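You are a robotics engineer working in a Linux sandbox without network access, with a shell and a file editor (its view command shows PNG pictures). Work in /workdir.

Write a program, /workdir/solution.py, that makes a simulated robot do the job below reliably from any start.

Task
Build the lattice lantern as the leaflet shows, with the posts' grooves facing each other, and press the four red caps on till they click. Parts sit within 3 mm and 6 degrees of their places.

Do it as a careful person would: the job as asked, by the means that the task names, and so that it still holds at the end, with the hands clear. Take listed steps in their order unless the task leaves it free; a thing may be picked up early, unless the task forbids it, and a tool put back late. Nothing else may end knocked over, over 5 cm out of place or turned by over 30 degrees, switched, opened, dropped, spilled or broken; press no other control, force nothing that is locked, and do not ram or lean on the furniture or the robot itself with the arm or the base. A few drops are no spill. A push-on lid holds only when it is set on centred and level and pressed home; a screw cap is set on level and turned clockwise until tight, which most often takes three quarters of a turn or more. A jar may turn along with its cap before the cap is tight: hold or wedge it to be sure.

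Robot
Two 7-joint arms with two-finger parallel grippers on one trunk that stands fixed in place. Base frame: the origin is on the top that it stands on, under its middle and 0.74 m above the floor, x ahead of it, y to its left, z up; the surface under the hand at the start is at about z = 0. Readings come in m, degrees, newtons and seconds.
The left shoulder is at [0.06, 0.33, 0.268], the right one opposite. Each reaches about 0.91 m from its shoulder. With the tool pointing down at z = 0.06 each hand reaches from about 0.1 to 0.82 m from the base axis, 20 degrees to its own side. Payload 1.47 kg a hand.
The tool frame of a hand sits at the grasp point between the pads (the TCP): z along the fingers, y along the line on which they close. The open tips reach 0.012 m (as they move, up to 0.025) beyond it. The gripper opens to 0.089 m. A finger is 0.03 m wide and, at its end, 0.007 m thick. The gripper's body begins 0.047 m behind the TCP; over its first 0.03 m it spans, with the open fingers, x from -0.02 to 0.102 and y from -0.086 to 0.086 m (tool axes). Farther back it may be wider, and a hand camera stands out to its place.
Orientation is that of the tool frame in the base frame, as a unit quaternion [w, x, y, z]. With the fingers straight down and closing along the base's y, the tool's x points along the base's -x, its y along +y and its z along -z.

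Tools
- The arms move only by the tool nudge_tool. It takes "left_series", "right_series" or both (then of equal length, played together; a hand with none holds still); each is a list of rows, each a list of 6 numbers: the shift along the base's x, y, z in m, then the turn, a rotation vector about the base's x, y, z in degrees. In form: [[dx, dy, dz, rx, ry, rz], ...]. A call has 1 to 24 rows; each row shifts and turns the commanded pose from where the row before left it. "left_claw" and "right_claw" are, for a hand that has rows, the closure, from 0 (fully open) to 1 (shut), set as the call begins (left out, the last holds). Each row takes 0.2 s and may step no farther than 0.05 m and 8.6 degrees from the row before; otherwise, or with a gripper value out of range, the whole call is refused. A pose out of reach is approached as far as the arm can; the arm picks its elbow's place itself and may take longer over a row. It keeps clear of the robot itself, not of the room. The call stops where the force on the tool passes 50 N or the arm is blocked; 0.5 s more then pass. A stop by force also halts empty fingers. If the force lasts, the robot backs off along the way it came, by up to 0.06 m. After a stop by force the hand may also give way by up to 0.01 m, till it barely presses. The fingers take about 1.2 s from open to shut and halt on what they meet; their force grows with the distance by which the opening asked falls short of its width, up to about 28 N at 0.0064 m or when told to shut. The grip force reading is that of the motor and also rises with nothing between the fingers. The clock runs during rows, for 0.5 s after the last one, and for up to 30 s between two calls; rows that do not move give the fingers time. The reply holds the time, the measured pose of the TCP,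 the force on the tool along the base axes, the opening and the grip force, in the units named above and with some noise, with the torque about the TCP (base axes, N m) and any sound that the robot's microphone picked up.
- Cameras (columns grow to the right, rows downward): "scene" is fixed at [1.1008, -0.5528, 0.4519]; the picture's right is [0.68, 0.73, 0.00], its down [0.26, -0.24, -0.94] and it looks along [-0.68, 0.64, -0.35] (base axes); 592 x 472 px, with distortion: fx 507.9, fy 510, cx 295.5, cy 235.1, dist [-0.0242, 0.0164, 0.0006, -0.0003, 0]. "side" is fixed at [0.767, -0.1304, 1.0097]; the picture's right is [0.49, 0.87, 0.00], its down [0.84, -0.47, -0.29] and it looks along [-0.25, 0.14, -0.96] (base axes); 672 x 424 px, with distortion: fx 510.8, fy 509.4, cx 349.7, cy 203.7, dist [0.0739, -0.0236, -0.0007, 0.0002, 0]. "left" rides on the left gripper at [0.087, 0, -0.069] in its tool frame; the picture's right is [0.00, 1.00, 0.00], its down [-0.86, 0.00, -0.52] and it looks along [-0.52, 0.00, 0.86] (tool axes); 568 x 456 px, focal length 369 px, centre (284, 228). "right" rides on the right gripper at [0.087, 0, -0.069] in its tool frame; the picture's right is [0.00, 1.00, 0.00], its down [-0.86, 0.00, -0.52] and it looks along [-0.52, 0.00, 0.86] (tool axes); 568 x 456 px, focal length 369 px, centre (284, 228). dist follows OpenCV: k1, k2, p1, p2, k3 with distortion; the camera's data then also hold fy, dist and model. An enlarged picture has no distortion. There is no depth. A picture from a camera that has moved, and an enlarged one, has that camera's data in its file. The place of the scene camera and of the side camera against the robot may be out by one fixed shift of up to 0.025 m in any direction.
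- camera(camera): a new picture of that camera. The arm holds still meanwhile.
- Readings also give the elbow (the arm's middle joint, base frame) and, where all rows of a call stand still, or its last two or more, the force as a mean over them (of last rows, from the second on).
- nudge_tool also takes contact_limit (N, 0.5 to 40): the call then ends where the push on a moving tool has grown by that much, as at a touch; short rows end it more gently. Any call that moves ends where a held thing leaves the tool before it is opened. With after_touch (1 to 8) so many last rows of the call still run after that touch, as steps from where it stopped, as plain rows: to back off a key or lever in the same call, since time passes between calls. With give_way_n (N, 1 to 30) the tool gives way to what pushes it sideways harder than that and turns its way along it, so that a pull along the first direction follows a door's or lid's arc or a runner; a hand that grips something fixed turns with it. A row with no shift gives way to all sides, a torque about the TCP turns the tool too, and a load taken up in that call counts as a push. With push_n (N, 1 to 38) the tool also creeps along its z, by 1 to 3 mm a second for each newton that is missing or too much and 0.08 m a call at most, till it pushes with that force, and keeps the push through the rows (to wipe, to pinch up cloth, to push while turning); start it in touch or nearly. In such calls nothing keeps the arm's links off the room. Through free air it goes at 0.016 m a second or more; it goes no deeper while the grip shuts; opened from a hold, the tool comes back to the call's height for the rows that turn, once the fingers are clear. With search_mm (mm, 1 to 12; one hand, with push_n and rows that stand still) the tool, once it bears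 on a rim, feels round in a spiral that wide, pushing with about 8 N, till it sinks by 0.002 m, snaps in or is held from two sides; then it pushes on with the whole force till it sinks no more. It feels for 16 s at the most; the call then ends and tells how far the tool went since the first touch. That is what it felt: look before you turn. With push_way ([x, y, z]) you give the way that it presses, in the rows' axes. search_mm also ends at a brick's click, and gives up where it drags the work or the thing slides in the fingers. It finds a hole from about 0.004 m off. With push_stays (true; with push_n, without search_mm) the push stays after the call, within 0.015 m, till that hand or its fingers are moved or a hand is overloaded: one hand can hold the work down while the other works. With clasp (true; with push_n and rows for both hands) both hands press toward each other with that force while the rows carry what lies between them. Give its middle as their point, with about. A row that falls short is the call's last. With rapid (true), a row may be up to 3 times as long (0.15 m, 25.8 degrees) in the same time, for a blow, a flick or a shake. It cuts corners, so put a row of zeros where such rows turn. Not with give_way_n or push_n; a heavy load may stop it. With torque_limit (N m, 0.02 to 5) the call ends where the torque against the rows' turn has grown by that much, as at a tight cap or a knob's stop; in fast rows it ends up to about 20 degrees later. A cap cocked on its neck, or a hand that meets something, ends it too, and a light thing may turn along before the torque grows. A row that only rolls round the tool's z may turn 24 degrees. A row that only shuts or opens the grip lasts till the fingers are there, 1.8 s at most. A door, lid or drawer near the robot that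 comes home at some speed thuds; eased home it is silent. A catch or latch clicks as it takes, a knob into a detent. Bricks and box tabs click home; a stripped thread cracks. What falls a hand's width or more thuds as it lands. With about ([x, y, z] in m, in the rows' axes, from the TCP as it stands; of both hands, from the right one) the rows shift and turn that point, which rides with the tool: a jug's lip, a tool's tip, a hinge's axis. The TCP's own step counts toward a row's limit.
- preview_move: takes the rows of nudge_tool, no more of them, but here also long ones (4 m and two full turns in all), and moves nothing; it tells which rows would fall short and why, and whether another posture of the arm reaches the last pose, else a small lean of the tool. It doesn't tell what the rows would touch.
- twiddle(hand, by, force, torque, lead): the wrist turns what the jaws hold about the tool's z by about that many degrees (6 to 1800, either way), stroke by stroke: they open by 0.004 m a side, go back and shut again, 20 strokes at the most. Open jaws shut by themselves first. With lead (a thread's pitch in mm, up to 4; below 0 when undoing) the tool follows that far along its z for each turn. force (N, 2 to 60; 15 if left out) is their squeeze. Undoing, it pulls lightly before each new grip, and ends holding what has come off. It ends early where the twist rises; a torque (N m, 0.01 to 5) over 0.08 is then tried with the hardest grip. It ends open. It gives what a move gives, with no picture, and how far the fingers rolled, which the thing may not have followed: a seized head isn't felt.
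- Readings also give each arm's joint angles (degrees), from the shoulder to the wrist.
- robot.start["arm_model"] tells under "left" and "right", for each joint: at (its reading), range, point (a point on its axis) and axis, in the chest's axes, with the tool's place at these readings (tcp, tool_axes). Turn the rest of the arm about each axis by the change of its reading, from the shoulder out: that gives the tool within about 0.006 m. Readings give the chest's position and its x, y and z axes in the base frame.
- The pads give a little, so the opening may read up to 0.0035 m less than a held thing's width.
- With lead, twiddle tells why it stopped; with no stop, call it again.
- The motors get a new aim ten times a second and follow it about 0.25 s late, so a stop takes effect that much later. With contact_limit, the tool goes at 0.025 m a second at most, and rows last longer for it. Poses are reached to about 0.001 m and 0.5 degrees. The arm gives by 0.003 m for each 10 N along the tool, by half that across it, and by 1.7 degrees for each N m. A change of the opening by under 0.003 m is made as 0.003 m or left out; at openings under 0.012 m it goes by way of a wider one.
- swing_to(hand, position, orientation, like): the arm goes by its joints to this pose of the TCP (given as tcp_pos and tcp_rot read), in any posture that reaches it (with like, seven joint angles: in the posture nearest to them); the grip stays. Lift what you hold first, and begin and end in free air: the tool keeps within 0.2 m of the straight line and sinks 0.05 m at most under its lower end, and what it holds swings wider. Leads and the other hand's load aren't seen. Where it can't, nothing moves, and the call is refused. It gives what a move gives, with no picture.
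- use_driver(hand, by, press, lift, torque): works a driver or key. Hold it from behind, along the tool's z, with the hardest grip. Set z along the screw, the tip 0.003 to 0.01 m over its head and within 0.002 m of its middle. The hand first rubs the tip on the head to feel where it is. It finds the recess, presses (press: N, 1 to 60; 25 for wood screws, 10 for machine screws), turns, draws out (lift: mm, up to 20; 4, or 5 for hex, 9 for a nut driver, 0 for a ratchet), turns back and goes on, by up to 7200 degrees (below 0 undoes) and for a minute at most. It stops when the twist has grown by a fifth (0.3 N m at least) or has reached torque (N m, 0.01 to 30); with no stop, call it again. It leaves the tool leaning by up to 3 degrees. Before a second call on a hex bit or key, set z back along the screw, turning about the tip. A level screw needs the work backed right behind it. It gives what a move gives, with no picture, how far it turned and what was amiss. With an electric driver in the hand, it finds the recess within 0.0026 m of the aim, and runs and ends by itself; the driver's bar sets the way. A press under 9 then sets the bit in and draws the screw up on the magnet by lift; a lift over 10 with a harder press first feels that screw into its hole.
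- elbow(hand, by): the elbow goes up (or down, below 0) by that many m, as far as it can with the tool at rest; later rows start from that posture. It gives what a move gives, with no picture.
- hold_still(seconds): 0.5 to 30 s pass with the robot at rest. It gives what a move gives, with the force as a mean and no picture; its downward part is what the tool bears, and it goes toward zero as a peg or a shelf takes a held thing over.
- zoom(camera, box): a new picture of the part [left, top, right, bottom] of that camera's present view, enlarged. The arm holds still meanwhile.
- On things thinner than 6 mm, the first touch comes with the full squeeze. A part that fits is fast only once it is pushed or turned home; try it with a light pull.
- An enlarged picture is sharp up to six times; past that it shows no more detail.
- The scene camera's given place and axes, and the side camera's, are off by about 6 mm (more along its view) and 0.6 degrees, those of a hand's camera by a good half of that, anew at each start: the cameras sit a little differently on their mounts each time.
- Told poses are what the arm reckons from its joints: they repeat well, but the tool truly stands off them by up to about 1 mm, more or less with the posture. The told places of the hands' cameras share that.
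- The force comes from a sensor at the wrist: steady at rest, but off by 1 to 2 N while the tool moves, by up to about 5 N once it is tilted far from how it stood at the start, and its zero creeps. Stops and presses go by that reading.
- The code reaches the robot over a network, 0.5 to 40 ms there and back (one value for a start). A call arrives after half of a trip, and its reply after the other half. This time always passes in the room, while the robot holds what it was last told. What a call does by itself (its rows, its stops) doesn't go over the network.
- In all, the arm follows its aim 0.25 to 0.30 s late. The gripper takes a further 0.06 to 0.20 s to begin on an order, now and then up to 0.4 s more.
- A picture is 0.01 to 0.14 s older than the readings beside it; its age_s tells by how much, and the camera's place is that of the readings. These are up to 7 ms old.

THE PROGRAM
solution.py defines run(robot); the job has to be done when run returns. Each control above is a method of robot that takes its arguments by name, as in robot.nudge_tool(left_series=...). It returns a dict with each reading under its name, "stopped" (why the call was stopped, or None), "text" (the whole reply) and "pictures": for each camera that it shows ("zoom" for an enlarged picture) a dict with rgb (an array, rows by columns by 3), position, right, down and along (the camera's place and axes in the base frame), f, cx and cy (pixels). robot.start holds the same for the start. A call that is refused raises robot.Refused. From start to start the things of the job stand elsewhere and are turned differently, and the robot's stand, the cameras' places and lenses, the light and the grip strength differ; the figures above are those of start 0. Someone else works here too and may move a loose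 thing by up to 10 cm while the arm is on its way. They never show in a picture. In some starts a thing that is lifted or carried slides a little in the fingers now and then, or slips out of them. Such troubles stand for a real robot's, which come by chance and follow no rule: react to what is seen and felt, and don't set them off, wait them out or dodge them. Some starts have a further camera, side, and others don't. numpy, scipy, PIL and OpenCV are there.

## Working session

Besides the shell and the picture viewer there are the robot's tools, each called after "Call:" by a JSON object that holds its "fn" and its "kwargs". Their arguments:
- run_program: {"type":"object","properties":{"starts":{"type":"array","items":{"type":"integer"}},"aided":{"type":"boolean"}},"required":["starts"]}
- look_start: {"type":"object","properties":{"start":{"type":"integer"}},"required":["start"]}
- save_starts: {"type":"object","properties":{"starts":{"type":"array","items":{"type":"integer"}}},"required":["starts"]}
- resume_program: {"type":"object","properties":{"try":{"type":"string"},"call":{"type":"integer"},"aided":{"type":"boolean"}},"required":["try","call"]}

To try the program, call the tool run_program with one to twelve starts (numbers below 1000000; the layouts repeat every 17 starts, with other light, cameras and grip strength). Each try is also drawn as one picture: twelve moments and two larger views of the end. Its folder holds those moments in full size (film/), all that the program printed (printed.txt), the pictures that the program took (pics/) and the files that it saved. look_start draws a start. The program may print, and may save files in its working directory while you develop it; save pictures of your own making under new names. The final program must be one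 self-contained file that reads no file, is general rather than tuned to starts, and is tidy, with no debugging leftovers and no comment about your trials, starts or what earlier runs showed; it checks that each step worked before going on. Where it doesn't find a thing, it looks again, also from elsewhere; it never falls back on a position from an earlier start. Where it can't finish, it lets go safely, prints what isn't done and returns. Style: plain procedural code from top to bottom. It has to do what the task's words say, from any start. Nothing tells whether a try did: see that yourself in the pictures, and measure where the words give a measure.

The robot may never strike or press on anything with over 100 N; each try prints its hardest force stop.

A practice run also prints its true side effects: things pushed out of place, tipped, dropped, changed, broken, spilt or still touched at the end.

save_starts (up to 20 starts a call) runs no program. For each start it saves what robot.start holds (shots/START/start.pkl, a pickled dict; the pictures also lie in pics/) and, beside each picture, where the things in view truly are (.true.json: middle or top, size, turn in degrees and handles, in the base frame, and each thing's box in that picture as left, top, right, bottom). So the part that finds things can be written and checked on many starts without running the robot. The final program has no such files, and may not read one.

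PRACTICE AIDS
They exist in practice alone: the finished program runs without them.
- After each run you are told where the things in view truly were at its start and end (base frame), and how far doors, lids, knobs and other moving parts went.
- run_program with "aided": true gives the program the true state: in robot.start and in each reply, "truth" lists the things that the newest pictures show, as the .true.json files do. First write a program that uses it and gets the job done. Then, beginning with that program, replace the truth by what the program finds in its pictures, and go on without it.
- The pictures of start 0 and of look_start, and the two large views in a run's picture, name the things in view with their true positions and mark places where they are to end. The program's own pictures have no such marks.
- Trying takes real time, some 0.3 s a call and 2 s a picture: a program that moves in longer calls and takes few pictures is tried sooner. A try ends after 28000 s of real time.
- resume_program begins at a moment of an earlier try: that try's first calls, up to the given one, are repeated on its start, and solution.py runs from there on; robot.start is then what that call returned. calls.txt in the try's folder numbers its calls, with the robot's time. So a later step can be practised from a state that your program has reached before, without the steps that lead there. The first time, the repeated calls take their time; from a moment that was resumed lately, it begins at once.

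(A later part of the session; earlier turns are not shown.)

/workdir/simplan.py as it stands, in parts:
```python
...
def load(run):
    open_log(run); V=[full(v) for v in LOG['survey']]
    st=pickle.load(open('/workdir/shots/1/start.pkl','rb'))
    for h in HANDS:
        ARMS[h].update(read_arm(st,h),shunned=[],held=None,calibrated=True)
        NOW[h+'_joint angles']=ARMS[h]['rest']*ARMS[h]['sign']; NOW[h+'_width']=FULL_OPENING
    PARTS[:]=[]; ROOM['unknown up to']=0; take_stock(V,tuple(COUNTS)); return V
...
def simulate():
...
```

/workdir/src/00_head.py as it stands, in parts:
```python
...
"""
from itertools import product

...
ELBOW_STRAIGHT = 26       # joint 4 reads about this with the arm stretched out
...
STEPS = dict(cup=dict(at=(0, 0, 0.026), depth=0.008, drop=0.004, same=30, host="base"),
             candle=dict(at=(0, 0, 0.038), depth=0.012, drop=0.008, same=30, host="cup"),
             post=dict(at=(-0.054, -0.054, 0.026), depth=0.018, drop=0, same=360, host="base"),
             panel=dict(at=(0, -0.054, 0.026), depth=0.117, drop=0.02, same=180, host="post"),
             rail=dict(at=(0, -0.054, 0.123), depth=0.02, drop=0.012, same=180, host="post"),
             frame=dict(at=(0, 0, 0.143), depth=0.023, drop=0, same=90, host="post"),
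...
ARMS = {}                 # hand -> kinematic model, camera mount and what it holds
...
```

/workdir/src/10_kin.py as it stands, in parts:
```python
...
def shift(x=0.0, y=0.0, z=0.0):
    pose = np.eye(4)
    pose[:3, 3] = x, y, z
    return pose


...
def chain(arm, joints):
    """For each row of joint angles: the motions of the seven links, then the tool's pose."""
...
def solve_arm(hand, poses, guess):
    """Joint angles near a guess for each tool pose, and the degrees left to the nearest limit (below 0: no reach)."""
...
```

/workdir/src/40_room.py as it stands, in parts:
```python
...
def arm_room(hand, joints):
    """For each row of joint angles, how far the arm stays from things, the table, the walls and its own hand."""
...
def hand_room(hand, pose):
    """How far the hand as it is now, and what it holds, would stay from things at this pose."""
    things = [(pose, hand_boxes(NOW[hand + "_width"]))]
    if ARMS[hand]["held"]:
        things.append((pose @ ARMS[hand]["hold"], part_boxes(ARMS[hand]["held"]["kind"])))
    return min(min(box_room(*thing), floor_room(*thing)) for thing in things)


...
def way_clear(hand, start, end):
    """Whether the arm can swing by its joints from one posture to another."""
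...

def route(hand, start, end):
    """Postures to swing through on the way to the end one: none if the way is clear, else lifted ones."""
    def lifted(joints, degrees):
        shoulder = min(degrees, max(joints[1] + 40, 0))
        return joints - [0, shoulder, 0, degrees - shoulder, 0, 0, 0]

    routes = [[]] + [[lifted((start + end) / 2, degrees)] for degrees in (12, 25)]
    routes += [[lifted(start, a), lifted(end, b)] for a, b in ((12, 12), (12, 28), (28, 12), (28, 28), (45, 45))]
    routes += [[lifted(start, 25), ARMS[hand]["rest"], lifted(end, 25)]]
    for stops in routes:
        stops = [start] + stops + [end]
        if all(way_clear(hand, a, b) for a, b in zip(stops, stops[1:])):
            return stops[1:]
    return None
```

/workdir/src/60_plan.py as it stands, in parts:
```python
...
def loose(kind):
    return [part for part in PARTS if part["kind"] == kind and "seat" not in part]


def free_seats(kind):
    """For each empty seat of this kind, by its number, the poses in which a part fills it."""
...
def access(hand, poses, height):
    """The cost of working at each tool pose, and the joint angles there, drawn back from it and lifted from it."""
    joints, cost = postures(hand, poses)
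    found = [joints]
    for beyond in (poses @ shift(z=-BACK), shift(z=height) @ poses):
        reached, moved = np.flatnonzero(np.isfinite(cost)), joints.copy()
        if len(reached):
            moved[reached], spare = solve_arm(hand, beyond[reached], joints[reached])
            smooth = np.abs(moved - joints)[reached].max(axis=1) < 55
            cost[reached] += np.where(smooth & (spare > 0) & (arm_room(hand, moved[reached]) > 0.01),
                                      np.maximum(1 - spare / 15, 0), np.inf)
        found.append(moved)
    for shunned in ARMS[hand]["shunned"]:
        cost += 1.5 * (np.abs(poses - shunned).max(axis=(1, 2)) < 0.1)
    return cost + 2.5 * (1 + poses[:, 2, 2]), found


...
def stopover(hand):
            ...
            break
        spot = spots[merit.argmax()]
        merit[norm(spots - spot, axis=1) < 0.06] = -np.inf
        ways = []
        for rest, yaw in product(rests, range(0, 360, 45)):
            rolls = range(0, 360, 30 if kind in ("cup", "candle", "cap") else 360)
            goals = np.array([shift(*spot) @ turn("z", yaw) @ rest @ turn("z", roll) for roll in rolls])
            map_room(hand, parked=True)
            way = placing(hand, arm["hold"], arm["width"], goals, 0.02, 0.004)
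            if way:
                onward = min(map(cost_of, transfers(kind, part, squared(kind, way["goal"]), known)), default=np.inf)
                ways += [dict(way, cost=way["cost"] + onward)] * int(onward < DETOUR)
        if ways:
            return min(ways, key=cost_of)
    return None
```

View /workdir/v/a.png

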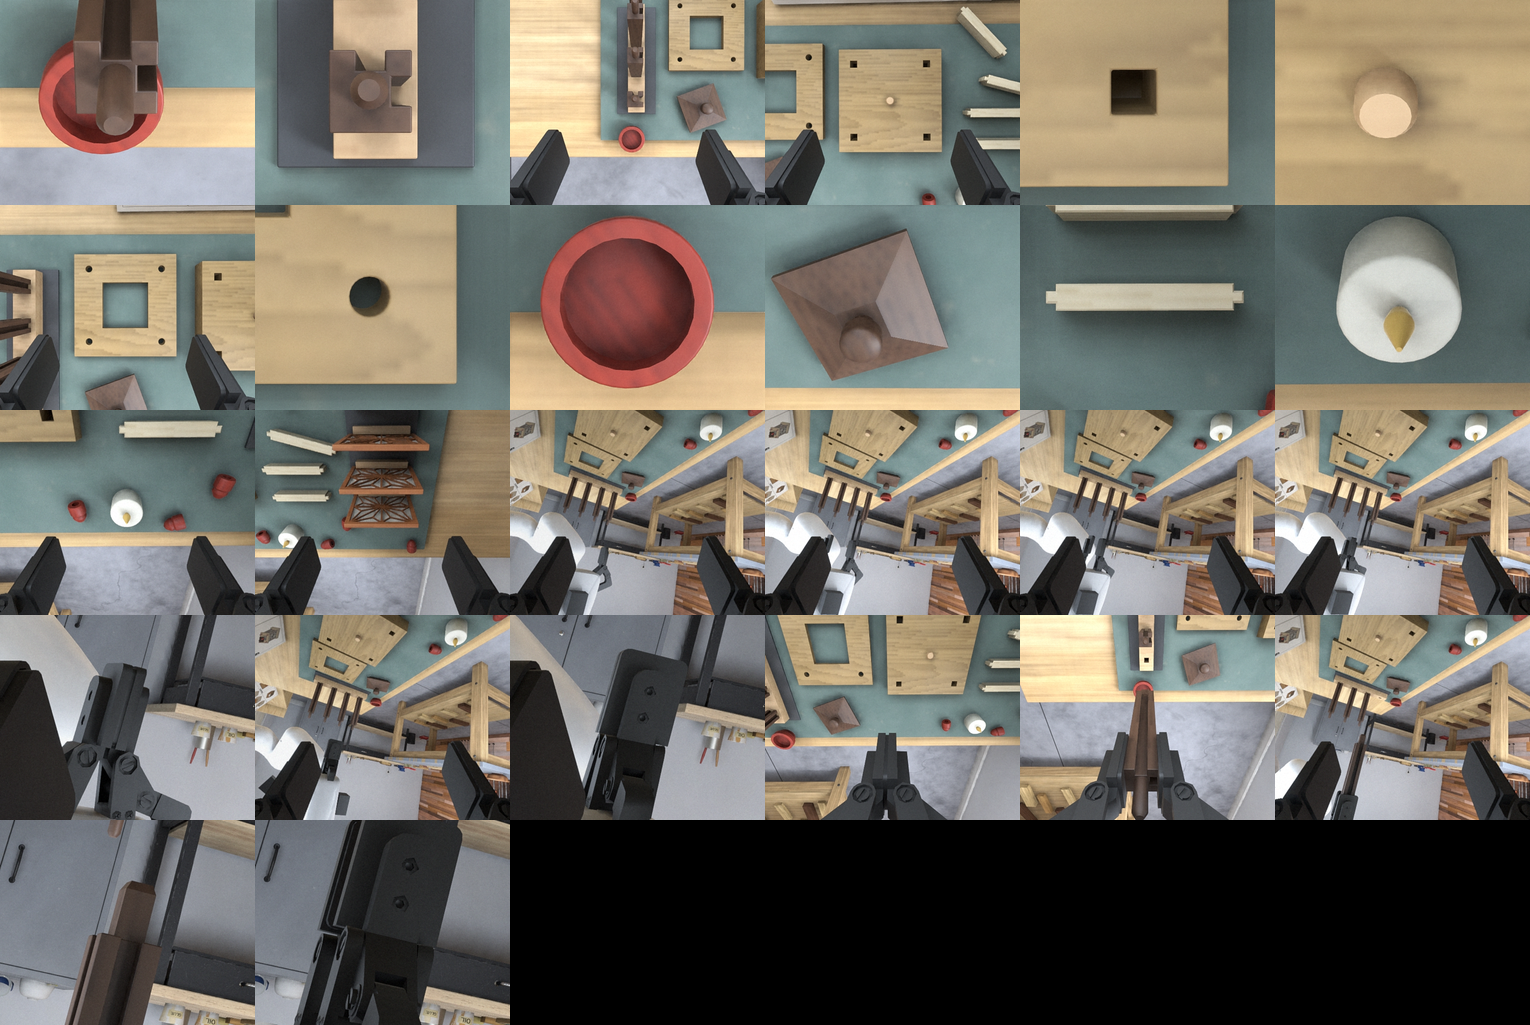

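```bash
cd /workdir && python - <<'E'
import re
p='src/40_room.py'; s=open(p).read()
a=s.index('def route(')
s=s[:a]+'''def lifted(hand, joints):
    """The same posture with the hand higher: raised straight as far as it reaches, and swung up by the shoulder."""
    raised, spare = solve_arm(hand, [shift(z=z) @ chain(ARMS[hand], joints)[0, 7] for z in (0.05, 0.12)], joints)
    shoulder = np.minimum([12, 28, 45], max(joints[1] + 40, 0))
    swung = [joints - [0, up, 0, degrees - up, 0, 0, 0] for degrees, up in zip((12, 28, 45), shoulder)]
    return list(raised[spare > 0]) + swung


def route(hand, start, end):
    """Postures to swing through on the way to the end one: none if the way is clear, else lifted ones."""
    if way_clear(hand, start, end):
        return [end]
    ups = [[]] + [[stop] for stop in lifted(hand, start) if way_clear(hand, start, stop)]
    downs = [[]] + [[stop] for stop in lifted(hand, end) if way_clear(hand, stop, end)]
    for middle in ([], lifted(hand, (start + end) / 2)[-2:-1], [ARMS[hand]["rest"]]):
        for i, j in sorted(np.ndindex(len(ups), len(downs)), key=sum):
            stops = [start] + ups[i] + middle + downs[j] + [end]
            across = stops[len(ups[i]):len(stops) - len(downs[j])]
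            if all(way_clear(hand, a, b) for a, b in zip(across, across[1:])):
                return stops[1:]
    return None


'''
open(p,'w').write(s)
p='src/60_plan.py'; s=open(p).read()
s=s.replace('''    return cost + 2.5 * (1 + poses[:, 2, 2]), found''','''    stretch = norm(poses[:, :2, 3] - ARMS[hand]["point"][0, :2], axis=1)
    return cost + 2.5 * (1 + poses[:, 2, 2]) + 4 * np.maximum(stretch - 0.55, 0), found''')
s=s.replace('goals, 0.02, 0.004)','goals, 0.02, 0.008)')
open(p,'w').write(s)
E
cat /tmp/t26.py; time python simplan.py 011_start0
```

```text
__name__='x'; exec(open('/workdir/simplan.py').read())
load('runs/011_start0')
for kind in list(STEPS)[:6]:
    for p,(s,g) in zip(loose(kind),free_seats(kind).items()): p.update(seat=s,pose=g[0])
for p,(s,g) in list(zip(loose('cap'),free_seats('cap').items()))[1:]: p.update(seat=s,pose=g[0])
w=choose('cap'); print(w['hand'],w['seat'],w['cost'],mmdeg(w['hold']))
h=w['hand']; ARMS[h].update(held=w['part'],hold=w['hold'],width=w['width'])
_p=placing; _t=transfers
def placing(*a):
    r=_p(*a)
    if a[4]==.02: print('pl',(a[3][0][:3,3]*1e3).round(),r and round(r['cost'],1),end=' ')
    return r
def transfers(*a):
    r=_t(*a); print(len(r),min(map(cost_of,r),default=None)); return r
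t=time.time(); print(stopover(h),time.time()-t)
print()
goals=np.array([shift(.377,-.144,.012)@resting('cap',turn('y',90))@turn('z',r) for r in range(0,360,30)])
T=goals@inv(w['hold']); print(T[:,2,2], postures(h,T)[1], access(h,T,.06)[0],[round(floor_room(t,swept_hand(.0264)),4) for t in T],[round(box_room(t,swept_hand(.0264)),4) for t in T])
== 011_start0
cup r seat 0 cost 0.2 pitch 1>0 open 24 rise 0 routes 1 1 q[16, 24, 0, 101, -1, 55, 106]>[44, 15, 0, 118, 0, 47, -16] 4.0s 0.0s
candle l seat 0 cost 0.6 pitch 1>0 open 24 rise 2 routes 1 1 q[-13, 25, 0, 99, 0, 55, -14]>[-40, 8, 0, 123, 0, 50, -70] 6.0s 0.1s
post r seat 0 cost 0.2 pitch 0>0 open 24 rise 0 routes 1 1 q[3, -8, 0, 124, 0, 63, 4]>[44, -6, 0, 127, 0, 59, 44] 3.4s 0.0s
post r seat 3 cost 0.2 pitch 0>0 open 24 rise 0 routes 1 2 q[3, 3, 0, 112, 0, 65, 93]>[52, 9, 0, 110, 0, 62, -127] 2.5s 0.0s
post r seat 1 cost 0.5 pitch 15>15 open 24 rise 0 routes 1 2 q[3, -11, 0, 126, 1, 80, 4]>[41, 17, 0, 97, -12, 76, -45] 1.6s 0.0s
post r seat 2 cost 0.6 pitch 0>0 open 24 rise 0 routes 1 2 q[4, -18, 0, 134, 0, 64, 4]>[44, 23, 0, 90, 0, 67, -136] 0.7s 0.0s
panel l seat 3 cost 0.2 pitch 1>0 open 24 rise 0 routes 1 1 q[-1, -5, 0, 127, 1, 59, -91]>[-45, -8, 0, 114, 0, 73, -135] 2.7s 0.0s
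panel l seat 0 cost 0.5 pitch 1>0 open 24 rise 0 routes 1 1 q[-2, -14, 0, 136, 1, 59, -92]>[-45, 7, 0, 97, 0, 76, -45] 2.3s 0.0s
panel r seat 2 cost 1.0 pitch 15>15 open 24 rise 0 routes 1 None q[64, 35, 0, 76, 8, 55, -30]>[43, 24, 0, 73, 10, 94, -137] 1.4s 0.0s
panel l seat 1 cost 1.0 pitch 2>0 open 24 rise 0 routes 1 1 q[-1, -23, 0, 142, 1, 62, -92]>[-36, 8, 0, 96, 0, 76, -126] 0.7s 0.0s
rail r seat 2 cost 0.2 pitch 0>0 open 24 rise 0 routes 1 2 q[25, 20, 0, 108, -1, 53, 27]>[48, 15, 0, 99, 0, 66, 48] 6.8s 0.0s
rail r seat 1 cost 0.5 pitch 1>0 open 24 rise 0 routes 1 2 q[55, 36, 0, 82, 1, 62, -26]>[40, 15, 0, 99, 0, 66, -50] 5.5s 0.0s
rail l seat 0 cost 0.6 pitch 3>0 open 24 rise 0 routes 1 2 q[-17, 9, 0, 123, 2, 44, -111]>[-45, 9, 0, 107, 0, 64, -45] 3.7s 0.0s
rail r seat 3 cost 2.1 pitch 9>0 open 24 rise 0 routes 1 1 q[55, 46, 30, 72, -33, 66, -125]>[50, 4, 0, 113, 0, 63, 140] 1.3s 0.0s
frame l seat 0 cost 0.3 pitch 0>0 open 24 rise 0 routes 1 2 q[-59, 26, 0, 99, 0, 55, 31]>[-45, 8, 0, 104, 0, 67, -45] 0.2s 0.0s
cap l seat 2 cost 3.2 pitch 3>90 open 24 rise 4 routes 1 2 q[5, 14, 0, 116, 2, 52, -142]>[-3, 46, 0, 81, -62, 122, 135] 18.5s 0.5s
cap l seat 3 cost 3.7 pitch 1>90 open 24 rise 4 routes 1 2 q[6, 24, 0, 101, -2, 54, 97]>[27, 21, -30, 126, -61, 99, 144] 14.3s 0.4s
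cap r seat 1 cost 5.3 pitch 3>90 open 24 rise 4 routes 1 3 q[40, 46, 0, 67, 0, 64, -4]>[5, 35, 0, 100, 72, 108, 43] 7.6s 0.4s
cap l seat None cost 20.5 pitch 13>15 open 24 rise 6 routes 1 2 q[22, -1, 0, 137, -17, 47, -72]>[-55, 43, 0, 74, -3, 77, -9] 2.6s 7.1s
cap r seat 0 cost 4.6 pitch 0>90 open 24 rise 4 routes 1 2 q[31, -11, 0, 147, 0, 45, -104]>[-21, 21, 30, 126, 66, 95, -143] 4.5s 0.1s
roof r seat 0 cost 0.5 pitch 0>0 open 24 rise 0 routes 1 2 q[29, 36, 0, 79, 0, 66, 62]>[44, 6, 0, 105, 0, 69, 44] 1.6s 0.0s
real	2m6.808s
user	2m14.402s
sys	0m0.728s
```

```bash
cd /workdir && cat > /tmp/t27.py <<'E'
__name__='x'; exec(open('/workdir/simplan.py').read())
load('runs/011_start0')
for k in list(STEPS)[4:]: del STEPS[k]
for kind in list(STEPS)[:3]:
    for p,(s,g) in zip(loose(kind),free_seats(kind).items()): p.update(seat=s,pose=g[0])
_r=route
def route(h,a,b):
    r=_r(h,a,b)
    if r is None:
        T=chain(ARMS[h],[a,b])[:,7]; print('rooms',[hand_room(h,t) for t in T],arm_room(h,np.array([a,b])),T[:,:3,3],a,b)
        print([way_clear(h,a,s) for s in lifted(h,a)],[way_clear(h,s,b) for s in lifted(h,b)])
    return r
simulate()
E
python /tmp/t27.py
```

```text
panel l seat 3 cost 0.2 pitch 1>0 open 24 rise 0 routes 1 1 q[-1, -5, 0, 127, 1, 59, -91]>[-45, -8, 0, 114, 0, 73, -135] 2.8s 0.0s
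panel l seat 0 cost 0.5 pitch 1>0 open 24 rise 0 routes 1 1 q[-2, -14, 0, 136, 1, 59, -92]>[-45, 7, 0, 97, 0, 76, -45] 2.2s 0.0s
rooms [np.float64(0.010323122174815702), np.float64(0.017277487940714275)] [0.02 0.2 ] [[0.35 0.32 0.26]
 [0.43 0.07 0.29]] [ 64.21  40.42   0.    57.77   6.99  68.37 -27.71] [  43.02   24.33    0.     72.76   10.12   94.01 -137.22]
[np.False_, np.False_, False, False] [True, True, True, True]
panel r seat 2 cost 1.0 pitch 15>15 open 24 rise 0 routes 1 None q[64, 35, 0, 76, 8, 55, -30]>[43, 24, 0, 73, 10, 94, -137] 1.5s 0.0s
panel l seat 1 cost 1.0 pitch 2>0 open 24 rise 0 routes 1 1 q[-1, -23, 0, 142, 1, 62, -92]>[-36, 8, 0, 96, 0, 76, -126] 0.7s 0.0s
```

```bash
cd /workdir && python - <<'E'
p='src/40_room.py'; s=open(p).read()
a=s.index('def lifted(')
s=s[:a]+'''def lifted(hand, joints):
    """Postures that the arm can swing to from this one with the hand higher, the plainest first."""
    arm, rng = ARMS[hand], np.random.default_rng(0)
    pose = chain(arm, joints)[0, 7]
    raised, spare = solve_arm(hand, [shift(z=z) @ pose for z in (0.05, 0.12)], joints)
    shoulder = np.minimum([12, 28, 45], max(joints[1] + 40, 0))
    swung = [joints - [0, up, 0, degrees - up, 0, 0, 0] for degrees, up in zip((12, 28, 45), shoulder)]
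    stray = np.clip(joints + rng.normal(size=(30, 7)) * [12, 12, 0, 12, 8, 15, 0], *(arm["range"] + [10, -10]).T)
    stray = stray[(chain(arm, stray)[:, 7, 2, 3] > pose[2, 3] + 0.03) & (stray[:, 3] > ELBOW_STRAIGHT)]
    return list(islice((stop for stop in [*raised[spare > 0], *swung, *stray] if way_clear(hand, joints, stop)), 5))


def route(hand, start, end):
    """The postures to swing through to the end one, or None if no clear way is found."""
    if way_clear(hand, start, end):
        return [end]
    ups, downs = ([[]] + [[stop] for stop in lifted(hand, joints)] for joints in (start, end))
    for middle in ([], [(start + end) / 2 - [0, 25, 0, 10, 0, 0, 0]], [ARMS[hand]["rest"]]):
        for i, j in sorted(np.ndindex(len(ups), len(downs)), key=sum):
            stops = [start] + ups[i] + middle + downs[j] + [end]
            across = stops[len(ups[i]):len(stops) - len(downs[j])]
            if all(way_clear(hand, a, b) for a, b in zip(across, across[1:])):
                return stops[1:]
    return None


'''
open(p,'w').write(s)
p='src/00_head.py'; s=open(p).read()
s=s.replace('from itertools import product','from itertools import islice, product')
open(p,'w').write(s)
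p='src/60_plan.py'; s=open(p).read()
s=s.replace('''            cost[reached] += np.where(smooth & (spare > 0) & (arm_room(hand, moved[reached]) > 0.01),
                                      np.maximum(1 - spare / 15, 0), np.inf)''','''            room = arm_room(hand, moved[reached])
            tight = np.maximum(1 - spare / 15, 0) + np.maximum(1 - room / 0.035, 0)
            cost[reached] += np.where(smooth & (spare > 0) & (room > 0.01), tight, np.inf)''')
open(p,'w').write(s)
E
python /tmp/t27.py
```

```text
panel l seat 3 cost 0.2 pitch 1>0 open 24 rise 0 routes 1 1 q[-1, -5, 0, 127, 1, 59, -91]>[-45, -8, 0, 114, 0, 73, -135] 3.0s 0.0s
panel l seat 0 cost 0.5 pitch 1>0 open 24 rise 0 routes 1 1 q[-2, -14, 0, 136, 1, 59, -92]>[-45, 7, 0, 97, 0, 76, -45] 2.2s 0.0s
panel r seat 2 cost 1.0 pitch 15>15 open 24 rise 0 routes 1 2 q[64, 35, 0, 76, 8, 55, -30]>[43, 24, 0, 73, 10, 94, -137] 1.5s 0.0s
panel l seat 1 cost 1.0 pitch 2>0 open 24 rise 0 routes 1 1 q[-1, -23, 0, 142, 1, 62, -92]>[-36, 8, 0, 96, 0, 76, -126] 0.7s 0.0s
```

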